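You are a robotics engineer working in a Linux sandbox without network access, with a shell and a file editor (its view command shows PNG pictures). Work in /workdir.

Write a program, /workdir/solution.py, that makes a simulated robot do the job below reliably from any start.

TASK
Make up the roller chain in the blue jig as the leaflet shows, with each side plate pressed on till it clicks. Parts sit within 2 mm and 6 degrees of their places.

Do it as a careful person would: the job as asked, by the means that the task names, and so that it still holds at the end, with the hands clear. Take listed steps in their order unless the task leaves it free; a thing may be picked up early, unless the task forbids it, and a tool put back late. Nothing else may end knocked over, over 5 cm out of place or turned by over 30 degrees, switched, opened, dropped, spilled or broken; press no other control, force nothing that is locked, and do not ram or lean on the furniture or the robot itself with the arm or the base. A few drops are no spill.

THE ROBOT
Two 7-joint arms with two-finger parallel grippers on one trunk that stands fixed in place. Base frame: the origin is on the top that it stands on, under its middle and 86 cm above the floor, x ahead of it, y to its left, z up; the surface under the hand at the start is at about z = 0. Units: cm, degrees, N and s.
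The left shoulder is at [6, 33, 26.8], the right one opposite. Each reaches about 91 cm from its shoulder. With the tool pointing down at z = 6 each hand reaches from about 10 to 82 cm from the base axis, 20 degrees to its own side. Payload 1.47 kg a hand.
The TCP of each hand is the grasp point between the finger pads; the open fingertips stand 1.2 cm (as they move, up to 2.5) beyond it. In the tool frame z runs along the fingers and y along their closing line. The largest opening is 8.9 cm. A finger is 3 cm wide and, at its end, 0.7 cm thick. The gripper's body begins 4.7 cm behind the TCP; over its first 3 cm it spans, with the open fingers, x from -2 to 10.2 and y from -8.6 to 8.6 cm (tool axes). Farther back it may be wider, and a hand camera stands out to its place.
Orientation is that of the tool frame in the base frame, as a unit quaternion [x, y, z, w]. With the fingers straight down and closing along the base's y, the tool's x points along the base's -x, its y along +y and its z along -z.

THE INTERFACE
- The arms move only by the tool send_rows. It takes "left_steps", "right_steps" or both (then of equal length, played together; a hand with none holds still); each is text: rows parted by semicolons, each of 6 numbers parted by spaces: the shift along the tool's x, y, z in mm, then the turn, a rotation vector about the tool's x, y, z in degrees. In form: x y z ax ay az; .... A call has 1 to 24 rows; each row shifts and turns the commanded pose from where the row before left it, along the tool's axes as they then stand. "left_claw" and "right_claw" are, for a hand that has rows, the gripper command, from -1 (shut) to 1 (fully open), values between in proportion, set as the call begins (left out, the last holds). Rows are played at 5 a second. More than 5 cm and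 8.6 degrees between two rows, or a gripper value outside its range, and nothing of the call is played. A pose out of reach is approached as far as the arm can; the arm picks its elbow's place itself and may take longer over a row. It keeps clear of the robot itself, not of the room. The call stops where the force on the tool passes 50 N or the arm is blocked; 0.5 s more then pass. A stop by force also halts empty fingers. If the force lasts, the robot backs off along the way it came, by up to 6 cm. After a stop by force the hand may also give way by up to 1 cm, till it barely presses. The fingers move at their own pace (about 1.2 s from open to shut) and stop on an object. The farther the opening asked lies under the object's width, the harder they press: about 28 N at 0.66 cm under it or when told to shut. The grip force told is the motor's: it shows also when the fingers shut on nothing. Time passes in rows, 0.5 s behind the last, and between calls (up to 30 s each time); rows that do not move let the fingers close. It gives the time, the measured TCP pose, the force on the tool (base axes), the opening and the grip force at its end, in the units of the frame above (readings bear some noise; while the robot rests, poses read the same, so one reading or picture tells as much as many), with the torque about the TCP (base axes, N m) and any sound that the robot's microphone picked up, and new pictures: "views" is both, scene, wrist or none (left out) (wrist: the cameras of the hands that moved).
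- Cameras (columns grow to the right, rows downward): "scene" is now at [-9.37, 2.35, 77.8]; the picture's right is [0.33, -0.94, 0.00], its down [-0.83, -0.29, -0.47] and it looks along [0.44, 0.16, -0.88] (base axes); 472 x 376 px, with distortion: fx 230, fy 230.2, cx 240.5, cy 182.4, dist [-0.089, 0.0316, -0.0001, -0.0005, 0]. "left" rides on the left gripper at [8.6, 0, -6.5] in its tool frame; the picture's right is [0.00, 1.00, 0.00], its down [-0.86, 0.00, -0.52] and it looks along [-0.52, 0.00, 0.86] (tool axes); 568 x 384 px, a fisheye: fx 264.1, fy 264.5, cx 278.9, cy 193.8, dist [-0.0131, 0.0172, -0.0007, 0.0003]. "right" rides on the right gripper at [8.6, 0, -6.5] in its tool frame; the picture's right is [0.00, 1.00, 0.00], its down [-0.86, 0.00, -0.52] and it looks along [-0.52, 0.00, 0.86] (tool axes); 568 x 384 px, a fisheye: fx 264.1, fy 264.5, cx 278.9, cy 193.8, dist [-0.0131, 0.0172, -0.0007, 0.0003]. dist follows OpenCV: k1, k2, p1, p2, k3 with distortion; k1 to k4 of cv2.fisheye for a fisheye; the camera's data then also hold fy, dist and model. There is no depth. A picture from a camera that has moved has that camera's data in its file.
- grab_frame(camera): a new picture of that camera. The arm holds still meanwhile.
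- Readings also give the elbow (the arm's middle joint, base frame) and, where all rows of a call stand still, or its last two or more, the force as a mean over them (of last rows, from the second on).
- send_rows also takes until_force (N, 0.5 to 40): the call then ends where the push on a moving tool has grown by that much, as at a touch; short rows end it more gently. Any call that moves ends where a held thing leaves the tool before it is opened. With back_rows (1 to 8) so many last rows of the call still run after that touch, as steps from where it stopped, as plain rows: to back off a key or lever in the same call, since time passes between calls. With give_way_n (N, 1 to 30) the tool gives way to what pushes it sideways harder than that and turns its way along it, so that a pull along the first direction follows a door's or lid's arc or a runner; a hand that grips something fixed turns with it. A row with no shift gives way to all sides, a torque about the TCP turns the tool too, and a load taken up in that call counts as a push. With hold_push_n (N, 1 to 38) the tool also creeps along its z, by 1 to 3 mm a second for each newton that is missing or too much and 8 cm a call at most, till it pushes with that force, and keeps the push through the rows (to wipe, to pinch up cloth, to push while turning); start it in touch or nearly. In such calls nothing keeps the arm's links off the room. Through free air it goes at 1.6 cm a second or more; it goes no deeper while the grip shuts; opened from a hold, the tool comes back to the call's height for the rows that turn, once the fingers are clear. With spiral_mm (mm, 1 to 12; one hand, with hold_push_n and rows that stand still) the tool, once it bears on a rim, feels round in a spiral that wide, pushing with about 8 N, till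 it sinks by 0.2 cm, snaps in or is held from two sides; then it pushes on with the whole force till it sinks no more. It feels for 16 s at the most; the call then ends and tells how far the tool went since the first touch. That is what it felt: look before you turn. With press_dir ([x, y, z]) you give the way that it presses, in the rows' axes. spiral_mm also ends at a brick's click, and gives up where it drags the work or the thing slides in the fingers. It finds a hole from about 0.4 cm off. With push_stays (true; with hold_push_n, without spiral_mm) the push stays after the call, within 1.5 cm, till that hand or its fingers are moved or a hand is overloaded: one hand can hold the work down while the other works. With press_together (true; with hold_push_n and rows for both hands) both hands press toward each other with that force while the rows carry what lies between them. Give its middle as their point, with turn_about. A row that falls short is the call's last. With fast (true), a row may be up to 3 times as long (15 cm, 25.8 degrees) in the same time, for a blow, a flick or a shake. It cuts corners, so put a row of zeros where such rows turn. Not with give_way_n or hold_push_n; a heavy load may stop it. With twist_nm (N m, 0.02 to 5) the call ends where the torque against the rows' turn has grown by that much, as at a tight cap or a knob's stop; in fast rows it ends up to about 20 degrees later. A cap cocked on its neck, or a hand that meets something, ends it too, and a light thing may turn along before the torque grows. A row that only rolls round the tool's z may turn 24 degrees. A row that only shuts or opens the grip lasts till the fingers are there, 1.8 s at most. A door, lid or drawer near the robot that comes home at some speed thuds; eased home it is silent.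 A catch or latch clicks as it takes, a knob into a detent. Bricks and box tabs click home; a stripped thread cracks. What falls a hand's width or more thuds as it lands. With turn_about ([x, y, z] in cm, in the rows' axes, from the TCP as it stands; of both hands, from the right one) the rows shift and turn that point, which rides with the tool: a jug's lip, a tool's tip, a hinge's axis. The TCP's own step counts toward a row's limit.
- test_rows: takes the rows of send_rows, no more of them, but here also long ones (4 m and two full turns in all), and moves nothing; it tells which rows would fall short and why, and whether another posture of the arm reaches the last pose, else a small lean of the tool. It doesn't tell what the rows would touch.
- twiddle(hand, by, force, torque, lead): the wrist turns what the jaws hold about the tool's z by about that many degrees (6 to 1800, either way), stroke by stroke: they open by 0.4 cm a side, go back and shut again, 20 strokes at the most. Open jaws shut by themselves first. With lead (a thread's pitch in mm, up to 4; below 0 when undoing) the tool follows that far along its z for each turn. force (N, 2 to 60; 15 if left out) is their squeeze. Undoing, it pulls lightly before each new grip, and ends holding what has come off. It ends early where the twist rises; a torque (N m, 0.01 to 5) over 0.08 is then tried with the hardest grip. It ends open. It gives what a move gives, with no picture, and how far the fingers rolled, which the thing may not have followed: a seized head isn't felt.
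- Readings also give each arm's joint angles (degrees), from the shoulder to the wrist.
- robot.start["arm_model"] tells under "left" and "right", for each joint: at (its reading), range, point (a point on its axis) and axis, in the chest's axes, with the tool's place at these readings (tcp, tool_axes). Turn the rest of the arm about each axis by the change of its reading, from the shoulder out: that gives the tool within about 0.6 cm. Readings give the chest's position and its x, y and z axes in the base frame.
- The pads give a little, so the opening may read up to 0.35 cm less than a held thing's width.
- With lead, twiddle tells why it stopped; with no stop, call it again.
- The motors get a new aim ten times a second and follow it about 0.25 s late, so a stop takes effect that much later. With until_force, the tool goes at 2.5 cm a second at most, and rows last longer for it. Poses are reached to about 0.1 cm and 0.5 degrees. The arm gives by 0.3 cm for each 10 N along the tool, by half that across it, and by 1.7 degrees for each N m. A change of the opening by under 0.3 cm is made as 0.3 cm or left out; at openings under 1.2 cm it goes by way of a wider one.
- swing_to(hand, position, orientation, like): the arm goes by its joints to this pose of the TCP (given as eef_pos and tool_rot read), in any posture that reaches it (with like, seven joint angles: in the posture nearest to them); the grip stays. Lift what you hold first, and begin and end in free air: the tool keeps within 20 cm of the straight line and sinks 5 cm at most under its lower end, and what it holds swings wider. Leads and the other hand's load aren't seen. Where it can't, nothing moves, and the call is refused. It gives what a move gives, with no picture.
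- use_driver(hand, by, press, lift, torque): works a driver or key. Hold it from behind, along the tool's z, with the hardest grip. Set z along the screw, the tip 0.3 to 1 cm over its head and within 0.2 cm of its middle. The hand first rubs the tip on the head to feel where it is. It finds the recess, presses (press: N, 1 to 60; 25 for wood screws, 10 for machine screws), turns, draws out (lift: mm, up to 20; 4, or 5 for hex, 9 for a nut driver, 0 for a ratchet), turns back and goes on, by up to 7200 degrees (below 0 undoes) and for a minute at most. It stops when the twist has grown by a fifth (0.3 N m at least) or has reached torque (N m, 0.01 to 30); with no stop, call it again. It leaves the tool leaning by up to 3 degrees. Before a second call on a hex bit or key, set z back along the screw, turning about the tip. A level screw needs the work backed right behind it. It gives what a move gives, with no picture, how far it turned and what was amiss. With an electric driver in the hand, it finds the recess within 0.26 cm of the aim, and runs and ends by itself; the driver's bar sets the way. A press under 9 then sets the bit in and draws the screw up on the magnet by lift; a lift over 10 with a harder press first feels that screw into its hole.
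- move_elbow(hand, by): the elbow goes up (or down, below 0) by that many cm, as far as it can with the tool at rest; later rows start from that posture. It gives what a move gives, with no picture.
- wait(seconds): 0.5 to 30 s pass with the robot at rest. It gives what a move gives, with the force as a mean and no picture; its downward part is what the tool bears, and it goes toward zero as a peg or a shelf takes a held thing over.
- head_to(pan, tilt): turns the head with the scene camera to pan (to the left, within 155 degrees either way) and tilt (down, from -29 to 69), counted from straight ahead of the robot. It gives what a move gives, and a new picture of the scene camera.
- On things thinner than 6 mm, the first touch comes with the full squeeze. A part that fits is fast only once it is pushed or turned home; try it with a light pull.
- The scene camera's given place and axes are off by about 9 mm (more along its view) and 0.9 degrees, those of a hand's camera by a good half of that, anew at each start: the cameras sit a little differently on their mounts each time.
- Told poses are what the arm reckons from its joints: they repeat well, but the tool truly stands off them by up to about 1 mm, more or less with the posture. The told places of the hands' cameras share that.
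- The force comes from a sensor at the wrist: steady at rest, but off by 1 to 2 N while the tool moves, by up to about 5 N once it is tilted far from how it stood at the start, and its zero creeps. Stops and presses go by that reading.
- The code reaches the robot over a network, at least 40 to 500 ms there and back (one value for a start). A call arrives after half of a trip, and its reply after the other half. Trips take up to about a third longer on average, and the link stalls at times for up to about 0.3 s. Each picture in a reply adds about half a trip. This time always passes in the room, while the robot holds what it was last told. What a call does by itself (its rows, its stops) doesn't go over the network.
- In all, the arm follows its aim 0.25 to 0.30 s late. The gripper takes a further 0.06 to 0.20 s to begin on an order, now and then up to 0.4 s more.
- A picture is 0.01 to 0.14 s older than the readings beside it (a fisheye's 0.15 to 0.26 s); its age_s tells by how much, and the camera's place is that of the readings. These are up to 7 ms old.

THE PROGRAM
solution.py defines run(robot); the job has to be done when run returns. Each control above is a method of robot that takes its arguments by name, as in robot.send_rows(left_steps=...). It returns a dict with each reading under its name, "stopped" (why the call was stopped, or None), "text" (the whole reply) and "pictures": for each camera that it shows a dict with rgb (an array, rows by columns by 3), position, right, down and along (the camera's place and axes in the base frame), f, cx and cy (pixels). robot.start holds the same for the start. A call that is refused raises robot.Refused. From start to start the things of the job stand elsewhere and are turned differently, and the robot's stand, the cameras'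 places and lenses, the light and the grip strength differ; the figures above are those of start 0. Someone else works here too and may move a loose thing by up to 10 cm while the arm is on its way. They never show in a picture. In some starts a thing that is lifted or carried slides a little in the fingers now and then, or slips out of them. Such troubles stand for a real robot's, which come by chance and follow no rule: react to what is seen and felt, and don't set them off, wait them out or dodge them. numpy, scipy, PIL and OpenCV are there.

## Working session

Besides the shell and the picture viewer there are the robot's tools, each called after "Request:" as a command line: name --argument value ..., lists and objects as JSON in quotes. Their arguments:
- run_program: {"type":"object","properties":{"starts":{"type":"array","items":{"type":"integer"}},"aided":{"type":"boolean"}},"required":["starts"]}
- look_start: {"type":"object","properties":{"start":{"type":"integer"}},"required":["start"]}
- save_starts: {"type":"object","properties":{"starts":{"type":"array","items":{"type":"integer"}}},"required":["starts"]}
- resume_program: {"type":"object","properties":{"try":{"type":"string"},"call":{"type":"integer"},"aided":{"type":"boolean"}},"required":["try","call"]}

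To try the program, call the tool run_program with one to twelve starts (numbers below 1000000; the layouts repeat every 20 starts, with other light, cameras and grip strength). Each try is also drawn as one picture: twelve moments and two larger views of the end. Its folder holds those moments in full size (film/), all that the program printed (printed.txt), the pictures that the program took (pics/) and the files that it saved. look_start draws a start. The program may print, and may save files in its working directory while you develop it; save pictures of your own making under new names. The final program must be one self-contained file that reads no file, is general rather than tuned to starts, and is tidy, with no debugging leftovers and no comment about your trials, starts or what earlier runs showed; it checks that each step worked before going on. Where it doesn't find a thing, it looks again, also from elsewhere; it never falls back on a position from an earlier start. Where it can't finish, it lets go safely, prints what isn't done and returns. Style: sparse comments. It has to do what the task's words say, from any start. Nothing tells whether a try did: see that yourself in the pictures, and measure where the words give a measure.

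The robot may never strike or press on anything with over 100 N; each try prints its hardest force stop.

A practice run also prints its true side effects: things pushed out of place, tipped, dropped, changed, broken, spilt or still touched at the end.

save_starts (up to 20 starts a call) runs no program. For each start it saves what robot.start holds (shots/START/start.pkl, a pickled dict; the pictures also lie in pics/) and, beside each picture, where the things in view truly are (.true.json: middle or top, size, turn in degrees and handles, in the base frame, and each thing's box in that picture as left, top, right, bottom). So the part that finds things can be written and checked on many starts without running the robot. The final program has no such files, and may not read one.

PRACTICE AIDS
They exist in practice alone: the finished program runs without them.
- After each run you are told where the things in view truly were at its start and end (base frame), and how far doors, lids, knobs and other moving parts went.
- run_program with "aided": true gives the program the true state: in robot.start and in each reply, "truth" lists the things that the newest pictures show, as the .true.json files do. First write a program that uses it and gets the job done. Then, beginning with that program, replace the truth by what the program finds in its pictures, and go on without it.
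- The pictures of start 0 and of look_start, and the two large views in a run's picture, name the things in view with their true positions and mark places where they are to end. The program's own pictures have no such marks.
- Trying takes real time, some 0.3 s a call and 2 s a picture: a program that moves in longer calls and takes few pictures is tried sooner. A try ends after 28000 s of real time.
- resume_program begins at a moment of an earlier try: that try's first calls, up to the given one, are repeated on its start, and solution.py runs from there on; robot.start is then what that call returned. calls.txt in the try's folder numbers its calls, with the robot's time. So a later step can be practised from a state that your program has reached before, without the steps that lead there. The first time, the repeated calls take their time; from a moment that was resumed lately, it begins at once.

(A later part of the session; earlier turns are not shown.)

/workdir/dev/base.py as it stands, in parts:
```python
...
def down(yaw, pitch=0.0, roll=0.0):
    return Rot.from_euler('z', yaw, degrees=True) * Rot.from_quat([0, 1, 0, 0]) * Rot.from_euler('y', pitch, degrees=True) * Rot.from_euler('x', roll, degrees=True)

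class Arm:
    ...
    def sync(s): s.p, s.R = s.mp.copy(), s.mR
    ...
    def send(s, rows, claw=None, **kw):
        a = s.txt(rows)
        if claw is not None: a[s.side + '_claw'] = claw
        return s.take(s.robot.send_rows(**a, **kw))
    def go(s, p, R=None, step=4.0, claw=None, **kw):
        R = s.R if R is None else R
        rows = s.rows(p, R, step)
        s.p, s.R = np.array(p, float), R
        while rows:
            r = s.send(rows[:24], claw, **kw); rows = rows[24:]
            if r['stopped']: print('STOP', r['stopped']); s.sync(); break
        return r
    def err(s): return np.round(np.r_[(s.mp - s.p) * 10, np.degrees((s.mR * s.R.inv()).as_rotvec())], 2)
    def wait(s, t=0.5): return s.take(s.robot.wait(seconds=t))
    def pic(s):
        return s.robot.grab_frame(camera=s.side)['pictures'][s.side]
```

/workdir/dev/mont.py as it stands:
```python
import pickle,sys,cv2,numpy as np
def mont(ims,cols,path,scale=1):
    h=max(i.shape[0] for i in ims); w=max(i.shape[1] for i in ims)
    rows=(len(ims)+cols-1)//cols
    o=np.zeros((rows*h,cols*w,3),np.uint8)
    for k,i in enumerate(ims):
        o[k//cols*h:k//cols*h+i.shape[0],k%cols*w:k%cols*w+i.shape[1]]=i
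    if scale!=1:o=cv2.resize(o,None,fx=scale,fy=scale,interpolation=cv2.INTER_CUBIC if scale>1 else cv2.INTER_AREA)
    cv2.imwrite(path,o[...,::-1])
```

```bash
cd /workdir; cat runs/*_start8/printed.txt | cut -c1-420
```

```text
j [-0.6   0.   -0.7   0.34  0.    0.11] [ 0.   0.4 -0.1  0.   0.   0. ] [-31.2, -55.0, 37.0, 152.2, 30.2, 78.3, 165.4]
j0 [ 0.    0.4  -0.3   0.    0.23  0.  ] [0.2 0.6 0.  0.  0.  0. ] [-30.4, -45.5, 50.4, 164.3, 41.2, 56.5, 164.0]
j0t [ 0.3   0.2   7.   -0.11 16.85 -0.02] [ 0.4   0.1   7.1  -0.11 16.85 -0.02] [-23.2, -51.9, 50.0, 170.7, 48.0, 50.5, 163.6]
j0u [ 3.2  -0.3   7.1   0.02 16.73  0.11] [ 3.1  -0.2   6.8   0.02 16.58  0.11] [-98.5, -20.6, 105.5, 131.3, 20.0, 87.5, 171.4]
j90 [ 3.1   0.4   6.5   0.08 16.83 -0.08] [ 3.2   0.3   6.6   0.24 16.83  0.08] [-39.0, -25.9, 51.1, 151.0, 23.7, 65.8, 82.6]
small [ 2.9   0.    6.6   0.24 16.83  0.08]
small [ 3.4   0.2   6.5   0.24 16.83  0.08]
small [ 3.1  -0.2   6.5   0.24 16.83  0.08]
small [ 2.8  -0.4   6.5   0.24 16.83  0.08]
small [ 3.1  -0.2   6.5   0.24 16.83  0.08]
small [ 3.4   0.1   6.5   0.24 16.83  0.08]
small [ 3.    0.    6.5   0.24 16.83  0.08]
small [ 3.2   0.3   6.5   0.24 16.83  0.08]
j90b [-4.4  -0.5   7.4   0.24 16.83  0.08] [-4.3  -0.1   7.4   0.24 16.83  0.08] [-36.2, -20.9, 59.9, 150.5, 27.0, 60.3, 91.7]
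j90c [-5.    0.6   7.6  -0.08 16.83  0.08] [-4.8   0.2   7.7  -0.08 16.83  0.08] [-43.4, -23.7, 48.5, 155.6, 20.4, 59.8, 76.7]
j180 [ 6.1   0.2   5.8  -0.12 16.8  -0.12] [ 6.    0.3   5.7  -0.   16.8   0.12] [-23.5, -20.9, 35.3, 150.3, 15.9, 65.0, -0.6]
j270 [ 3.3   1.1   6.6  -0.   16.91 -0.24] [ 3.3   1.1   6.6  -0.08 16.83 -0.08] [-10.0, -17.8, 22.3, 151.7, 11.0, 62.1, -86.4]
20.8 34.5 every row is in reach
20.8 26 every row is in reach
21.8 46 every row is in reach
18 33 left hand would fall short: row 5 (row 5: the arm would meet the robot's body; short by 2.4 cm and 0.0 degrees; no clear posture reaches the last pose from here)
15 20 every row is in reach
20.3 4 every row is in reach
43 -6 every row is in reach
{'stopped': None, 'text': 'every row is in reach', 'every row is in reach': '', 'pictures': {}}
p1 [ 2.    0.8  36.8   0.08 16.83  0.08] [ 2.    0.6  37.7  -0.08 16.99  0.08] [-15.9, -49.7, 50.2, 159.8, 41.2, 81.0, 91.2]
p2 [ 1.6   0.9  37.   -0.33 17.09  0.16] [ 1.7   0.3  37.3  -0.08 16.99  0.08] [-19.9, -54.1, 38.5, 166.8, 30.8, 81.5, 80.1]
p3 [ 2.1   0.3  37.9  -0.33 16.91  0.08] [ 2.1   0.   37.9  -0.16 16.91  0.08] [-31.4, -52.7, 28.9, 169.3, 18.5, 77.8, 67.0]
p3low [-5.8   0.5  38.6   0.08 16.67  0.08] [-5.7   0.5  38.7   0.08 16.67  0.08] [-30.0, -52.3, 30.3, 173.3, 20.4, 73.3, 67.2]
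pin [ 1.5   0.9  13.2  -0.24 16.83  0.08] [ 1.    0.6  13.4   0.08 16.67  0.08] [-51.9, -18.5, 25.7, 153.0, 0.0, 58.5, 61.7]
pin0 [ 1.2   0.7  13.3  -0.23 16.8  -0.12] [ 1.3   0.7  13.4  -0.23 16.8  -0.12] [-66.6, -21.5, 40.4, 152.7, 6.5, 59.0, 145.8]
pin0t [ 1.5   0.8  14.1  -0.03 16.56  0.11] [ 1.4   0.6  13.8  -0.14 16.67  0.08] [-51.2, -41.4, 19.5, 173.3, 32.8, 40.0, 120.7]
r0t [ 5.6   3.1  32.8  -0.2  46.68 -0.17] [ 5.6   3.1  32.8  -0.2  46.68 -0.17] [-60.8, -63.3, 83.2, 124.6, 63.0, 97.0, 175.2]
r0 [ 5.3   3.1  32.1   0.35 46.67 -0.24] [ 5.2   3.1  32.    0.24 46.52 -0.24] [-90.3, -57.9, 103.0, 102.7, 56.0, 118.8, 174.9]
r90 [ 5.6   2.7  32.6   0.17 46.85 -0.08] [ 5.7   2.7  32.4   0.17 46.85  0.08] [-96.2, -45.0, 115.8, 103.8, 47.6, 109.0, 92.2]
r90b [ 5.7   2.8  32.3  -0.08 46.75 -0.17] [ 5.8   2.8  32.3  -0.08 46.75 -0.  ] [-98.2, -47.8, 120.4, 95.1, 52.5, 110.5, 99.0]
```

```bash
cd /workdir; cat > dev/vis0.py <<'E'
import numpy as np, cv2, pickle
from scipy.spatial.transform import Rotation as Rot
from scipy.ndimage import map_coordinates
from scipy.optimize import least_squares
class View:
    def __init__(s,pic):
        s.pic=pic; s.img=pic['rgb'].astype(np.float32)
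        s.R0=Rot.from_matrix(np.array([pic['right'],pic['down'],pic['along']])).as_matrix(); s.p0=np.array(pic['position'],float)
    def eye(s,m): return s.p0+m[3:]@s.R0
    def project(s,P,m):
        q=((P-s.p0)@s.R0.T-m[3:])@Rot.from_rotvec(m[:3]).as_matrix()
        r=np.hypot(q[...,0],q[...,1])+1e-9; t=np.arctan2(r,q[...,2]); k=s.pic['dist']; t2=t*t
        d=t*(1+t2*(k[0]+t2*(k[1]+t2*(k[2]+t2*k[3]))))/r
        return np.stack([s.pic['cx']+s.pic['f']*d*q[...,0],s.pic['cy']+s.pic['fy']*d*q[...,1]],-1)
    def rect(s,m,c,ax,ay,w,h,res):
        u,v=np.meshgrid(np.arange(-w/2,w/2,res),np.arange(-h/2,h/2,res))
        uv=s.project(np.array(c)+u[...,None]*np.array(ax)+v[...,None]*np.array(ay),m).astype(np.float32)
        return cv2.remap(s.pic['rgb'],uv[...,0],uv[...,1],cv2.INTER_CUBIC)
def search(v,F,uv,n,rng,pol):
    st=np.arange(-rng-1,rng+1.01,0.25); t=np.stack([-n[:,1],n[:,0]],1)
    pr=0
    for o in(-1,0,1):
        q=uv[:,None]+st[None,:,None]*n[:,None]+o*t[:,None]
        pr=pr+map_coordinates(F,[q[...,1],q[...,0]],order=1,mode='nearest')/3
    g=(pr[:,6:]-pr[:,:-6])*(pol if pol else 1)
    if not pol:g=abs(g)
    i=np.clip(g.argmax(1),2,g.shape[1]-3); a=np.arange(len(i))
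    den=g[a,i-2]-2*g[a,i]+g[a,i+2]
    off=np.clip(0.25*(g[a,i-2]-g[a,i+2])/np.minimum(den,-1e-6),-.5,.5)
    return st[3:-3][i]+off,g[a,i]
E
cat > dev/ba0.py <<'E'
import sys; sys.path.insert(0,'dev')
from vis0 import *; from mont import mont
def jig(g,eye):
    hl,hw,ph,pw,ch,th,post,pr,pitch=g
    P=[];N=[];K=[]
    def seg(a,b,n,sg,k):
        a=np.array(a);b=np.array(b);d=(b-a)/np.linalg.norm(b-a)
        for t in np.linspace(0.12,0.88,n): P.append([*(a+(b-a)*t),0]);N.append([sg*d[1],-sg*d[0],0]);K.append(k)
    c=[(-hl,-hw),(hl,-hw),(hl,hw),(-hl,hw)]
    for i in range(4): seg(c[i],c[(i+1)%4],20 if i%2==0 else 8,1,0)
    for x in(-2*pitch,0,2*pitch):
        c=[(x-ph+ch,-pw),(x+ph-ch,-pw),(x+ph,-pw+ch),(x+ph,pw-ch),(x+ph-ch,pw),(x-ph+ch,pw),(x-ph,pw-ch),(x-ph,-pw+ch)]
        for i in range(8): seg(c[i],c[(i+1)%8],[8,2,4,2][i%4],-1,1)
    for x in(-3.5*pitch,3.5*pitch):
        for a in np.arange(16)*np.pi/8: P.append([x+pr*np.cos(a),pr*np.sin(a),post]);N.append([-np.cos(a),-np.sin(a),0]);K.append(2)
    P=np.array(P);N=np.array(N);K=np.array(K)
    return P,N,K
def solve(path,names,J):
    o=[x for x in pickle.load(open(path,'rb')) if x[0] in names]
    V=[View(x[1]) for x in o]
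    x=np.r_[np.zeros(6),J,np.pi/2,11.5,3,2.4,1.15,.5,.3,1.9,.33,2.54]
    def W(x,P): return Rot.from_euler('z',x[9]).apply(P)+x[6:9]
    for rng in(10,8,5,3,2,2):
        obs=[]
        for v in V:
            P,N,K=jig(x[10:],None); Pw=W(x,P); Nw=Rot.from_euler('z',x[9]).apply(N)
            wall=(((v.eye(x[:6])-Pw)*Nw).sum(1)>0)&(K<2)
            Pw[wall,2]-=x[15]
            uv=v.project(Pw,x[:6]); T=v.project(Pw+0.01*np.cross([0,0,1],Nw),x[:6])-uv; n=np.stack([T[:,1],-T[:,0]],1); n/=np.linalg.norm(n,axis=1)[:,None]
            n*=np.sign(((v.project(Pw+0.01*Nw,x[:6])-uv)*n).sum(1))[:,None]
            I=v.img; B=(I[...,2]-I[...,0])
            d,g=search(v,B,uv,n,rng,-1); d2,g2=search(v,I.mean(2),uv,n,min(rng,3),1)
            d=np.where(K==2,d2,d); g=np.where(K==2,g2*(rng<5),g)
            ok=(g>10)&(uv[:,0]>5)&(uv[:,0]<560)&(uv[:,1]>5)&(uv[:,1]<378)
            obs.append((wall,ok,uv+n*d[:,None],n,K))
        def res(x,sep=False):
            P,N,K=jig(x[10:],None); r=[]
            for v,(wall,ok,t,n,K) in zip(V,obs):
                Pw=W(x,P); Pw[wall,2]-=x[15]
                r.append((((v.project(Pw,x[:6])-t)*n).sum(1))[ok])
            return r if sep else np.r_[np.concatenate(r),(x[10:]-x0[10:])*(100 if rng>4 else .1)]
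        x0=x.copy(); x=least_squares(res,x,loss='soft_l1',f_scale=.3).x
    print(np.degrees(x[:3]).round(2),x[3:6].round(3),x[6:9].round(3),np.degrees(x[9]).round(2),x[10:].round(3))
    print([(n[0],len(r),np.median(abs(r)).round(2)) for n,r in zip(o,res(x,True))])
    return x
if __name__=='__main__':
    a=solve('runs/002_start2/out.pkl',['a','leaf','b','jig0','jigtop','jig90','jig90b'],[36.3,21,4.5])
    b=solve('runs/003_start8/out.pkl',['j','j0','j0t','j0u','j90','j90b','j90c','j180','j270'],[31.3,26,4.5])
    pickle.dump((a,b),open('dev/cal0.pkl','wb'))
E
python3 dev/ba0.py
```

```text
[-0.48 -0.12  0.08] [0.076 0.027 0.069] [36.293 21.068  4.848] 89.88 [11.415  2.984  2.347  1.078  0.516  0.177  1.538  0.309  2.527]
[('a', 184, np.float64(0.21)), ('leaf', 183, np.float64(0.27)), ('b', 184, np.float64(0.28)), ('jig0', 183, np.float64(0.39)), ('jigtop', 182, np.float64(0.22)), ('jig90', 176, np.float64(0.25)), ('jig90b', 174, np.float64(0.32))]
[ 0.08  0.11 -0.35] [-0.265 -0.042 -0.78 ] [31.27  25.989  4.714] 89.99 [11.503  3.013  2.352  1.085  0.517  0.084  1.601  0.306  2.539]
[('j', 184, np.float64(0.18)), ('j0', 183, np.float64(0.24)), ('j0t', 183, np.float64(0.37)), ('j0u', 163, np.float64(0.13)), ('j90', 184, np.float64(0.17)), ('j90b', 136, np.float64(0.19)), ('j90c', 179, np.float64(0.22)), ('j180', 184, np.float64(0.22)), ('j270', 176, np.float64(0.21))]
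```

```bash
cd /workdir; cat > dev/t1.py <<'E'
import sys; sys.path.insert(0,'dev')
from vis0 import *; from mont import mont
a,b=pickle.load(open('dev/cal0.pkl','rb'))
o={x[0]:View(x[1]) for x in pickle.load(open('runs/003_start8/out.pkl','rb'))}
o2={x[0]:View(x[1]) for x in pickle.load(open('runs/002_start2/out.pkl','rb'))}
ims=[]
def show(v,m,c,yaw,r,ax=None,ay=None):
    t=np.radians(yaw); ax=ax or [np.cos(t),np.sin(t),0]; ay=ay or [np.sin(t),-np.cos(t),0]
    im=v.rect(m,c,ax,ay,6,4,0.0125).copy()
    im=np.clip(im.astype(float)*1.5,0,255).astype(np.uint8)
    if r:
      for x in(-1.27,1.27):
        for rr in (r,.4):
          for q in np.arange(0,6.28,.15): cv2.circle(im,(int(240+(x+rr*np.cos(q))*80),int(160+rr*np.sin(q)*80)),1,(255,0,0),-1)
    ims.append(im)
show(o2['plate90'],a[:6],[25.8,12.57,4.45],90,1.04)
show(o2['roll0'],a[:6],[25.3,-0.95,5.56],85,1.2)
show(o['pin0'],b[:6],[21.8,46,3.55],93,1.04)
show(o['pin0'],b[:6],[21.8,46,6.5],93,1.04)
show(o['j0'],b[:6],[31.27,26,4.71],90,1.04)
show(o['r90b'],b[:6],[32.3,4,5.45],95,1.2)
show(o['pin0t'],b[:6],[35.8,46,5],0,0,[0,1,0],[0,0,-1])
ims.append(cv2.resize(o['r90b'].pic['rgb'][180:340,160:400],None,fx=2,fy=2))
ims.append(cv2.resize(o['p3low'].pic['rgb'][100:340,100:460],None,fx=4/3,fy=4/3))
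mont(ims,3,'pics/m.png')
E
python3 dev/t1.py
```

```text
(no output)
```

View /workdir/pics/m.png

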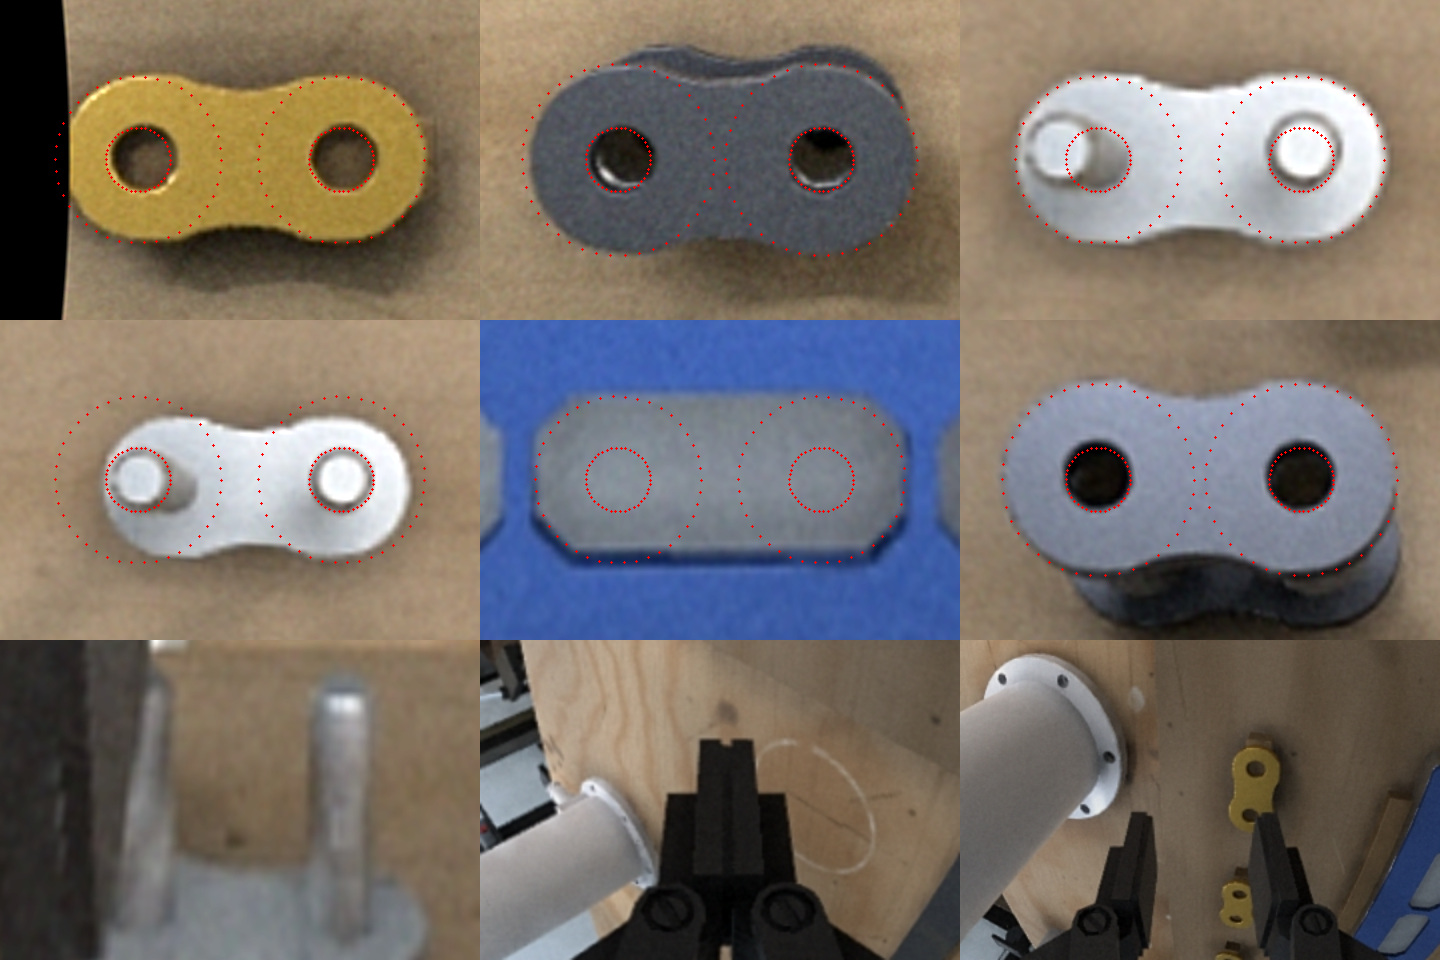

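```bash
cd /workdir; cat dev/base.py > solution.py; cat >> solution.py <<'E'

def run(robot):
    L, R = Arm(robot, 'left'), Arm(robot, 'right')
    out = []
    f = open('log.txt', 'w')
    def log(*a): print(*a, file=f, flush=True)
    def st(n, r=None):
        r = r or L.r
        log(n, L.mp, L.err()[3:], r['left_contact_force'], r['left_moment'], r['left_grip_width'], r['left_finger_force'], r['stopped'], {k: v for k, v in r.items() if not k.startswith(('left_', 'right_', 'chest', 'head', 'left j')) and k not in ('text', 'pictures', 'stopped', 't')})
    def shot(name):
        L.wait(); out.append((name, L.pic(), L.mp.copy(), L.mR.as_quat(), L.r['left_grip_width']))
    def grip(w): L.send([np.zeros(6)], claw=max(-1, w / 4.45 - 1)); st('grip %.1f' % w)
    def touch(d, force, step=0.1):
        r = L.send([[0, 0, step * 10, 0, 0, 0]] * int(round(d / step)), until_force=force); st('touch')
        if r['stopped']: L.sync()
        else: L.p = L.p - [0, 0, d]
        L.wait(); st(' wait')
    R.go([30, -25, 30])
    J = np.array([36.3, 21, 0])
    L.go([30, 36, 20], down(-90))
    L.go([29.5, 35.5, 8]); shot('open')
    for w in (0, 2, 4, 6):
        L.go([31, 36, 6.8]); grip(w); touch(2, 3); shot('touch%d' % w)
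        L.go([31, 36, 7.5]); st('up')
    L.go([31, 36, 11]); grip(3)
    L.go([40.8, 41, 11], down(-86)); shot('hover')
    L.go([40.8, 41, 6.6]); shot('around'); grip(0); shot('gripped')
    L.go([40.8, 41, 9]); shot('lifted')
    L.go(J + [0, 5.08, 9], down(-90)); shot('over'); st('over')
    touch(2, 4); shot('in'); grip(3); L.go(J + [0, 5.08, 12]); shot('placed')
    grip(4.2)
    L.go([37.3, -1, 12], down(-85)); L.go([37.3, -1, 9.5]); shot('hover')
    L.go([37.3, -1, 6.1]); grip(0); shot('gripped')
    L.go([37.3, -1, 11.5]); shot('lifted')
    L.go(J + [0, 7.62, 11.0], down(-90)); shot('over'); st('over')
    touch(2.4, 6); touch(2, 6); shot('in'); grip(4.2); L.go(J + [0, 7.62, 12]); shot('placed')
    L.go([31.3, 1, 12], down(-88)); L.go([31.3, 1, 9.5]); shot('hover')
    L.go([31.3, 1, 6.1]); grip(0); shot('gripped')
    L.go([31.3, 1, 11.5])
    L.go(J + [0, 2.54, 11.0], down(-90)); shot('over'); st('over')
    touch(2.4, 6); touch(2, 6); shot('in'); grip(4.2); L.go(J + [0, 2.54, 12]); shot('placed')
    L.go([25.8, 21, 11]); L.go([25.8, 21, 9]); shot('hover')
    L.go([25.8, 21, 6.35]); grip(0); shot('gripped')
    L.go([25.8, 21, 11]); shot('lifted')
    L.go(J + [0, 5.08, 10.6]); shot('over'); st('over')
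    touch(2, 5); shot('in'); grip(3.5); L.go(J + [0, 5.08, 12]); shot('placed')
    grip(1.0); L.go(J + [0, 5.08, 10.8]); touch(1.5, 5)
    for i in range(12):
        L.go(L.p - [0, 0, 0.1]); st('press')
    L.go(J + [0, 5.08, 12]); grip(4); shot('pressed')
    pickle.dump(out, open('out.pkl', 'wb'))
E
```

```text
(no output)
```

Request:
run_program --starts '[4]'

```text
start 4: the program ran to its end; ended at 201 s after 147 calls; force stops 0; side effects: none; picture: runs/004_start4/film.png
truly, at the start (base frame, cm): pin link middle [40.8, 41.0, 4.9], turned -86.0 degrees; pin link middle [33.8, 42.2, 4.9], turned -96.0 degrees; pin link middle [26.8, 41.0, 4.9], turned -87.0 degrees; roller link middle [43.3, 1.0, 4.4], turned -93.0 degrees; roller link middle [37.3, -1.0, 4.4], turned -85.0 degrees; roller link middle [31.3, 1.0, 4.4], turned -88.0 degrees; roller link middle [25.3, -1.0, 4.4], turned -95.0 degrees; side plate middle [25.8, 29.5, 4.2], turned -90.0 degrees; side plate middle [25.8, 21.0, 4.2], turned -90.0 degrees; side plate middle [25.8, 12.5, 4.2], turned -90.0 degrees; bottom second sixteen-drawer parts cabinet drawer middle [61.3, 49.9, 38.9], slid to 0.0 (shut 0.0, open 12.5); bottom left sixteen-drawer parts cabinet drawer middle [61.3, 59.6, 38.9], slid to 0.0 (shut 0.0, open 12.5); bottom third sixteen-drawer parts cabinet drawer middle [61.3, 40.2, 38.9], slid to 0.0 (shut 0.0, open 12.5); bottom right sixteen-drawer parts cabinet drawer middle [61.3, 30.5, 38.9], slid to 0.0 (shut 0.0, open 12.5); paint can lid middle [58.0, 60.0, 9.8], turned -90.0 degrees; chain jig middle [36.3, 21.0, 4.8], turned -90.0 degrees
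truly, at the end (base frame, cm): pin link middle [36.2, 26.1, 6.1], turned -91.0 degrees; pin link middle [33.8, 42.2, 4.9], turned -96.0 degrees; pin link middle [26.8, 41.0, 4.9], turned -87.0 degrees; roller link middle [43.3, 1.0, 4.4], turned -93.0 degrees; roller link middle [38.1, 29.1, 5.9], turned -134.0 degrees; roller link middle [36.2, 23.6, 5.9], turned -89.0 degrees; roller link middle [25.3, -1.0, 4.4], turned -95.0 degrees; side plate middle [25.8, 29.5, 4.2], turned -90.0 degrees; side plate middle [36.2, 26.1, 7.3], turned -91.0 degrees; side plate middle [25.8, 12.5, 4.2], turned -90.0 degrees; chain jig middle [36.3, 21.0, 4.8], turned -90.0 degrees; chain parts board middle [34.3, 21.0, 2.0], turned -90.0 degrees; chain leaflet middle [58.0, 18.0, 13.0], turned -90.0 degrees; burred steel strip middle [41.0, -25.0, 0.3], turned 86.0 degrees; nail middle [56.0, -25.0, 8.1], slid to 0.0 (shut 0.0, open 3.6); corded drill middle [39.1, -50.1, 3.1], turned -180.0 degrees
truly, parts that move: bottom second sixteen-drawer parts cabinet drawer slides from 0 (shut) to 125 (open) mm: 0 at the start, 0 to 0 on the way, 0 at the end; bottom left sixteen-drawer parts cabinet drawer slides from 0 (shut) to 125 (open) mm: 0 at the start, 0 to 0 on the way, 0 at the end; bottom third sixteen-drawer parts cabinet drawer slides from 0 (shut) to 125 (open) mm: 0 at the start, 0 to 0 on the way, 0 at the end; bottom right sixteen-drawer parts cabinet drawer slides from 0 (shut) to 125 (open) mm: 0 at the start, 0 to 0 on the way, 0 at the end; nail slides from 0 (shut) to 36 (open) mm: 0 at the start, 0 to 0 on the way, 0 at the end
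STOP stopped in row 1 (left hand): the held thing left the tool; the commanded pose is now the measured one
```

```bash
cd /workdir; cat runs/*_start4/log.txt | cut -c1-220;  python3 -c "
import sys,glob; sys.path.insert(0,'dev')
from mont import *
o=pickle.load(open(glob.glob('runs/*_start4/out.pkl')[0],'rb'))
ims=[]
for x in o[5:]:
    i=x[1]['rgb'][70:384,170:390].copy(); cv2.putText(i,x[0],(5,15),0,.5,(255,255,255)); ims.append(i)
mont(ims,8,'pics/m.png')
"
```

```text
grip 0.0 [31.07 35.94  6.7 ] [0.16 0.   0.08] [0.2, -0.5, -0.5] [0.06, 0.03, 0.01] 0.0 22.8 None {}
touch [31.09 35.97  5.66] [0.16 0.   0.08] [-0.1, -0.5, 0.1] [0.06, 0.01, 0.01] 0.0 22.8 stopped in row 13 (left hand): the force on the tool changed by as much as was asked; the commanded pose now lies on the row's line
 wait [31.1  35.97  5.67] [0. 0. 0.] [0.1, 0.0, 0.0] [0.0, 0.01, 0.02] 0.0 22.6 None {}
up [30.93 35.97  7.52] [ 0.08 -0.08  0.08] [-0.2, -0.4, -0.2] [0.06, -0.02, 0.0] 0.0 22.8 None {}
grip 2.0 [30.98 36.    6.81] [ 0.   -0.    0.08] [-0.2, 0.0, -0.7] [-0.01, -0.04, 0.01] 1.99 0.0 None {}
touch [30.98 36.03  5.77] [ 0.   -0.    0.08] [-0.2, 0.1, -0.4] [-0.03, -0.04, 0.0] 1.99 0.1 stopped in row 13 (left hand): the force on the tool changed by as much as was asked; the commanded pose now lies on the row's 
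 wait [30.98 36.03  5.78] [0. 0. 0.] [0.1, -0.1, -0.3] [0.01, 0.0, 0.0] 1.99 0.1 None {}
up [30.96 36.03  7.51] [ 0.08 -0.08 -0.  ] [-0.1, 0.0, -0.7] [-0.01, -0.02, 0.0] 1.99 0.0 None {}
grip 4.0 [30.98 36.02  6.8 ] [0. 0. 0.] [0.1, -0.2, -0.7] [0.01, 0.01, 0.01] 4.01 0.0 None {}
touch [31.01 36.    5.66] [0. 0. 0.] [-0.1, -0.1, 0.0] [0.04, -0.02, 0.01] 4.01 0.1 stopped in row 13 (left hand): the force on the tool changed by as much as was asked; the commanded pose now lies on the row's line, as 
 wait [31.01 36.    5.66] [0. 0. 0.] [-0.3, -0.6, -0.1] [0.09, -0.03, 0.01] 4.01 0.1 None {}
up [30.96 35.98  7.53] [ 0.08 -0.08 -0.  ] [-0.3, -0.1, -0.6] [0.02, -0.06, -0.01] 4.01 0.0 None {}
grip 6.0 [30.94 35.99  6.85] [0. 0. 0.] [0.1, -0.4, -0.5] [0.05, 0.01, 0.02] 6.0 0.1 None {}
touch [30.97 35.99  5.34] [0. 0. 0.] [-0.3, -0.3, 0.1] [0.03, -0.05, 0.01] 6.0 0.5 stopped in row 16 (left hand): the force on the tool changed by as much as was asked; the commanded pose now lies on the row's line, as f
 wait [30.97 35.99  5.34] [0. 0. 0.] [-0.4, -0.3, 0.1] [0.02, -0.04, 0.01] 6.0 0.4 None {}
up [30.97 36.02  7.52] [ 0.08 -0.08 -0.  ] [0.2, -0.1, -0.3] [0.02, 0.01, -0.01] 6.0 0.1 None {}
grip 3.0 [31.   36.02 11.02] [0. 0. 0.] [0.1, -0.1, -0.7] [0.0, 0.01, 0.02] 3.0 0.0 None {}
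grip 0.0 [40.8  41.    6.62] [-0.25  0.07 -0.19] [-0.1, 0.0, -0.3] [0.01, -0.06, 0.02] 0.8 27.6 None {}
over [36.25 26.17  9.06] [-0.16 -0.   -0.16] [0.0, -0.1, -1.0] [0.01, 0.0, 0.01] 0.8 28.1 None {}
touch [36.31 26.09  8.13] [-0.16 -0.   -0.16] [0.2, 0.1, -0.1] [-0.05, 0.02, 0.01] 0.8 27.4 stopped in row 12 (left hand): the force on the tool changed by as much as was asked; the commanded pose now lies on the row's l
 wait [36.32 26.09  8.13] [0. 0. 0.] [0.1, -0.3, -0.2] [0.0, 0.03, 0.0] 0.8 27.9 None {}
grip 3.0 [36.32 26.09  8.12] [0. 0. 0.] [0.2, -0.1, -0.7] [0.02, 0.03, 0.01] 3.0 0.0 None {}
grip 4.2 [36.26 26.13 12.02] [0. 0. 0.] [0.0, -0.1, -0.8] [0.01, 0.0, -0.01] 4.2 0.1 None {}
grip 0.0 [37.17 -0.94  6.02] [ 0.08  0.08 -0.06] [-0.1, 0.0, -1.2] [0.02, -0.03, 0.0] 2.36 28.1 None {}
over [36.28 28.53 11.  ] [0.08 0.08 0.16] [0.0, -0.2, -1.3] [0.04, 0.0, 0.01] 2.36 27.9 None {}
touch [36.32 28.53 10.62] [0.08 0.08 0.16] [-0.5, 0.0, 0.3] [-0.01, 0.0, 0.0] 2.36 27.9 stopped in row 7 (left hand): the force on the tool changed by as much as was asked; the commanded pose now lies on the row's line, 
 wait [36.33 28.53 10.63] [0. 0. 0.] [-0.5, 0.4, 0.0] [-0.05, -0.02, 0.0] 2.36 27.8 None {}
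touch [36.33 28.53 10.62] [-0.    0.16  0.  ] [-0.9, 0.4, 0.0] [-0.07, -0.04, 0.0] 2.36 27.9 stopped in row 5 (left hand): the force on the tool changed by as much as was asked; the commanded pose now lies on the row's l
 wait [36.33 28.53 10.63] [ 0.   -0.16 -0.  ] [-0.4, 0.2, 0.1] [-0.02, 0.0, 0.0] 2.36 27.8 None {}
grip 4.2 [36.25 28.61 10.63] [ 0.   -0.16 -0.  ] [0.4, 0.2, -0.1] [-0.02, -0.04, -0.01] 4.16 0.2 None {}
grip 0.0 [31.18  1.05  6.1 ] [-0.08 -0.08 -0.06] [0.4, 0.0, -0.7] [-0.02, 0.04, -0.01] 2.36 27.9 None {}
over [36.16 23.62 11.03] [ 0.08 -0.24  0.16] [0.2, 0.2, -1.2] [-0.04, 0.02, -0.01] 2.36 28.2 None {}
touch [36.16 23.64  8.63] [ 0.08 -0.24  0.16] [0.3, 0.2, -1.1] [-0.03, 0.04, 0.0] 2.36 27.7 None {}
 wait [36.16 23.64  8.64] [ 0.08 -0.24  0.16] [0.0, 0.1, -0.9] [-0.02, 0.0, 0.0] 2.36 27.7 None {}
touch [36.22 23.58  7.6 ] [ 0.   -0.16  0.16] [-0.1, 0.1, -0.2] [-0.04, -0.01, 0.01] 2.36 28.1 stopped in row 14 (left hand): the force on the tool changed by as much as was asked; the commanded pose now lies on the row'
 wait [36.22 23.58  7.6 ] [0. 0. 0.] [-0.4, 0.2, -0.3] [-0.05, -0.03, 0.0] 2.36 27.9 None {}
grip 4.2 [36.22 23.58  7.59] [0. 0. 0.] [-0.1, 0.1, -0.8] [-0.02, -0.01, 0.0] 4.16 0.1 None {}
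grip 0.0 [25.75 21.12  6.35] [ 0.08 -0.08 -0.08] [-0.2, 0.3, -0.6] [-0.05, -0.03, -0.01] 1.99 27.9 None {}
over [36.28 26.14 10.57] [ 0.08 -0.08 -0.08] [-0.2, 0.0, -0.6] [-0.01, -0.05, -0.01] 1.99 27.5 None {}
touch [36.33 26.09 10.  ] [ 0.08 -0.08 -0.08] [-0.2, -0.7, 0.2] [0.1, -0.02, 0.0] 1.99 27.8 stopped in row 9 (left hand): the force on the tool changed by as much as was asked; the commanded pose now lies on the row's li
 wait [36.33 26.09 10.  ] [0. 0. 0.] [-0.2, -0.4, -0.2] [0.05, -0.01, 0.01] 1.99 27.8 None {}
grip 3.5 [36.33 26.09  9.99] [0. 0. 0.] [0.2, -0.3, -0.3] [0.04, 0.02, 0.0] 3.51 0.0 None {}
grip 1.0 [36.24 26.11 12.  ] [0. 0. 0.] [-0.4, 0.0, -0.5] [-0.02, -0.05, -0.01] 1.01 0.0 None {}
touch [36.33 26.08  9.99] [0. 0. 0.] [-0.1, 0.0, 1.0] [-0.02, -0.03, 0.0] 1.04 0.1 stopped in row 10 (left hand): the force on the tool changed by as much as was asked; the commanded pose now lies on the row's line, as f
 wait [36.32 26.08  9.99] [0. 0. 0.] [0.1, 0.2, 1.1] [-0.02, 0.0, 0.0] 1.01 0.1 None {}
press [36.33 26.08  9.98] [0. 0. 0.] [-0.7, 0.4, 2.3] [-0.04, -0.02, 0.0] 1.04 0.1 None {}
press [36.33 26.06  9.98] [0. 0. 0.] [0.1, 0.9, 4.2] [0.01, 0.01, -0.01] 1.04 0.1 None {}
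press [36.36 26.07  9.97] [-0.08  0.08 -0.08] [-1.7, -1.3, 6.8] [-0.06, 0.08, -0.01] 1.04 0.1 None {}
press [36.36 26.06  9.96] [0. 0. 0.] [-2.1, 1.5, 9.4] [0.01, 0.1, -0.02] 1.04 0.0 None {}
press [36.37 26.05  9.96] [ 0.   -0.   -0.08] [-2.8, -0.4, 11.5] [-0.01, 0.11, -0.03] 1.04 0.0 None {}
press [36.38 26.05  9.95] [ 0.   -0.   -0.08] [-3.6, -0.1, 13.9] [-0.02, 0.18, -0.04] 1.04 0.4 None {}
press [36.39 26.03  9.93] [ 0.   -0.   -0.08] [-4.9, 0.2, 16.7] [-0.01, 0.21, -0.05] 1.04 0.7 None {}
press [36.4  26.03  9.93] [ 0.    0.16 -0.08] [-5.8, 0.2, 19.4] [0.02, 0.29, -0.05] 1.08 1.3 None {}
press [36.42 26.02  9.92] [ 0.    0.16 -0.08] [-7.5, 0.6, 23.0] [0.01, 0.34, -0.06] 1.08 1.5 None {}
press [36.35 26.02  9.91] [ 0.    0.32 -0.24] [-9.9, 0.4, 23.3] [0.02, 0.32, -0.05] 0.72 7.9 None {}
press [36.35 26.01  9.91] [ 0.    0.32 -0.24] [-9.6, 1.2, 25.3] [0.0, 0.29, -0.1] 0.72 7.5 None {}
press [36.36 26.01  9.91] [ 0.    0.32 -0.4 ] [-10.5, 1.3, 27.9] [0.02, 0.32, -0.12] 0.72 8.1 None {}
grip 4.0 [36.2  26.11 11.98] [0. 0. 0.] [-0.5, 0.0, -0.5] [0.0, -0.08, -0.01] 4.01 0.1 None {}
```

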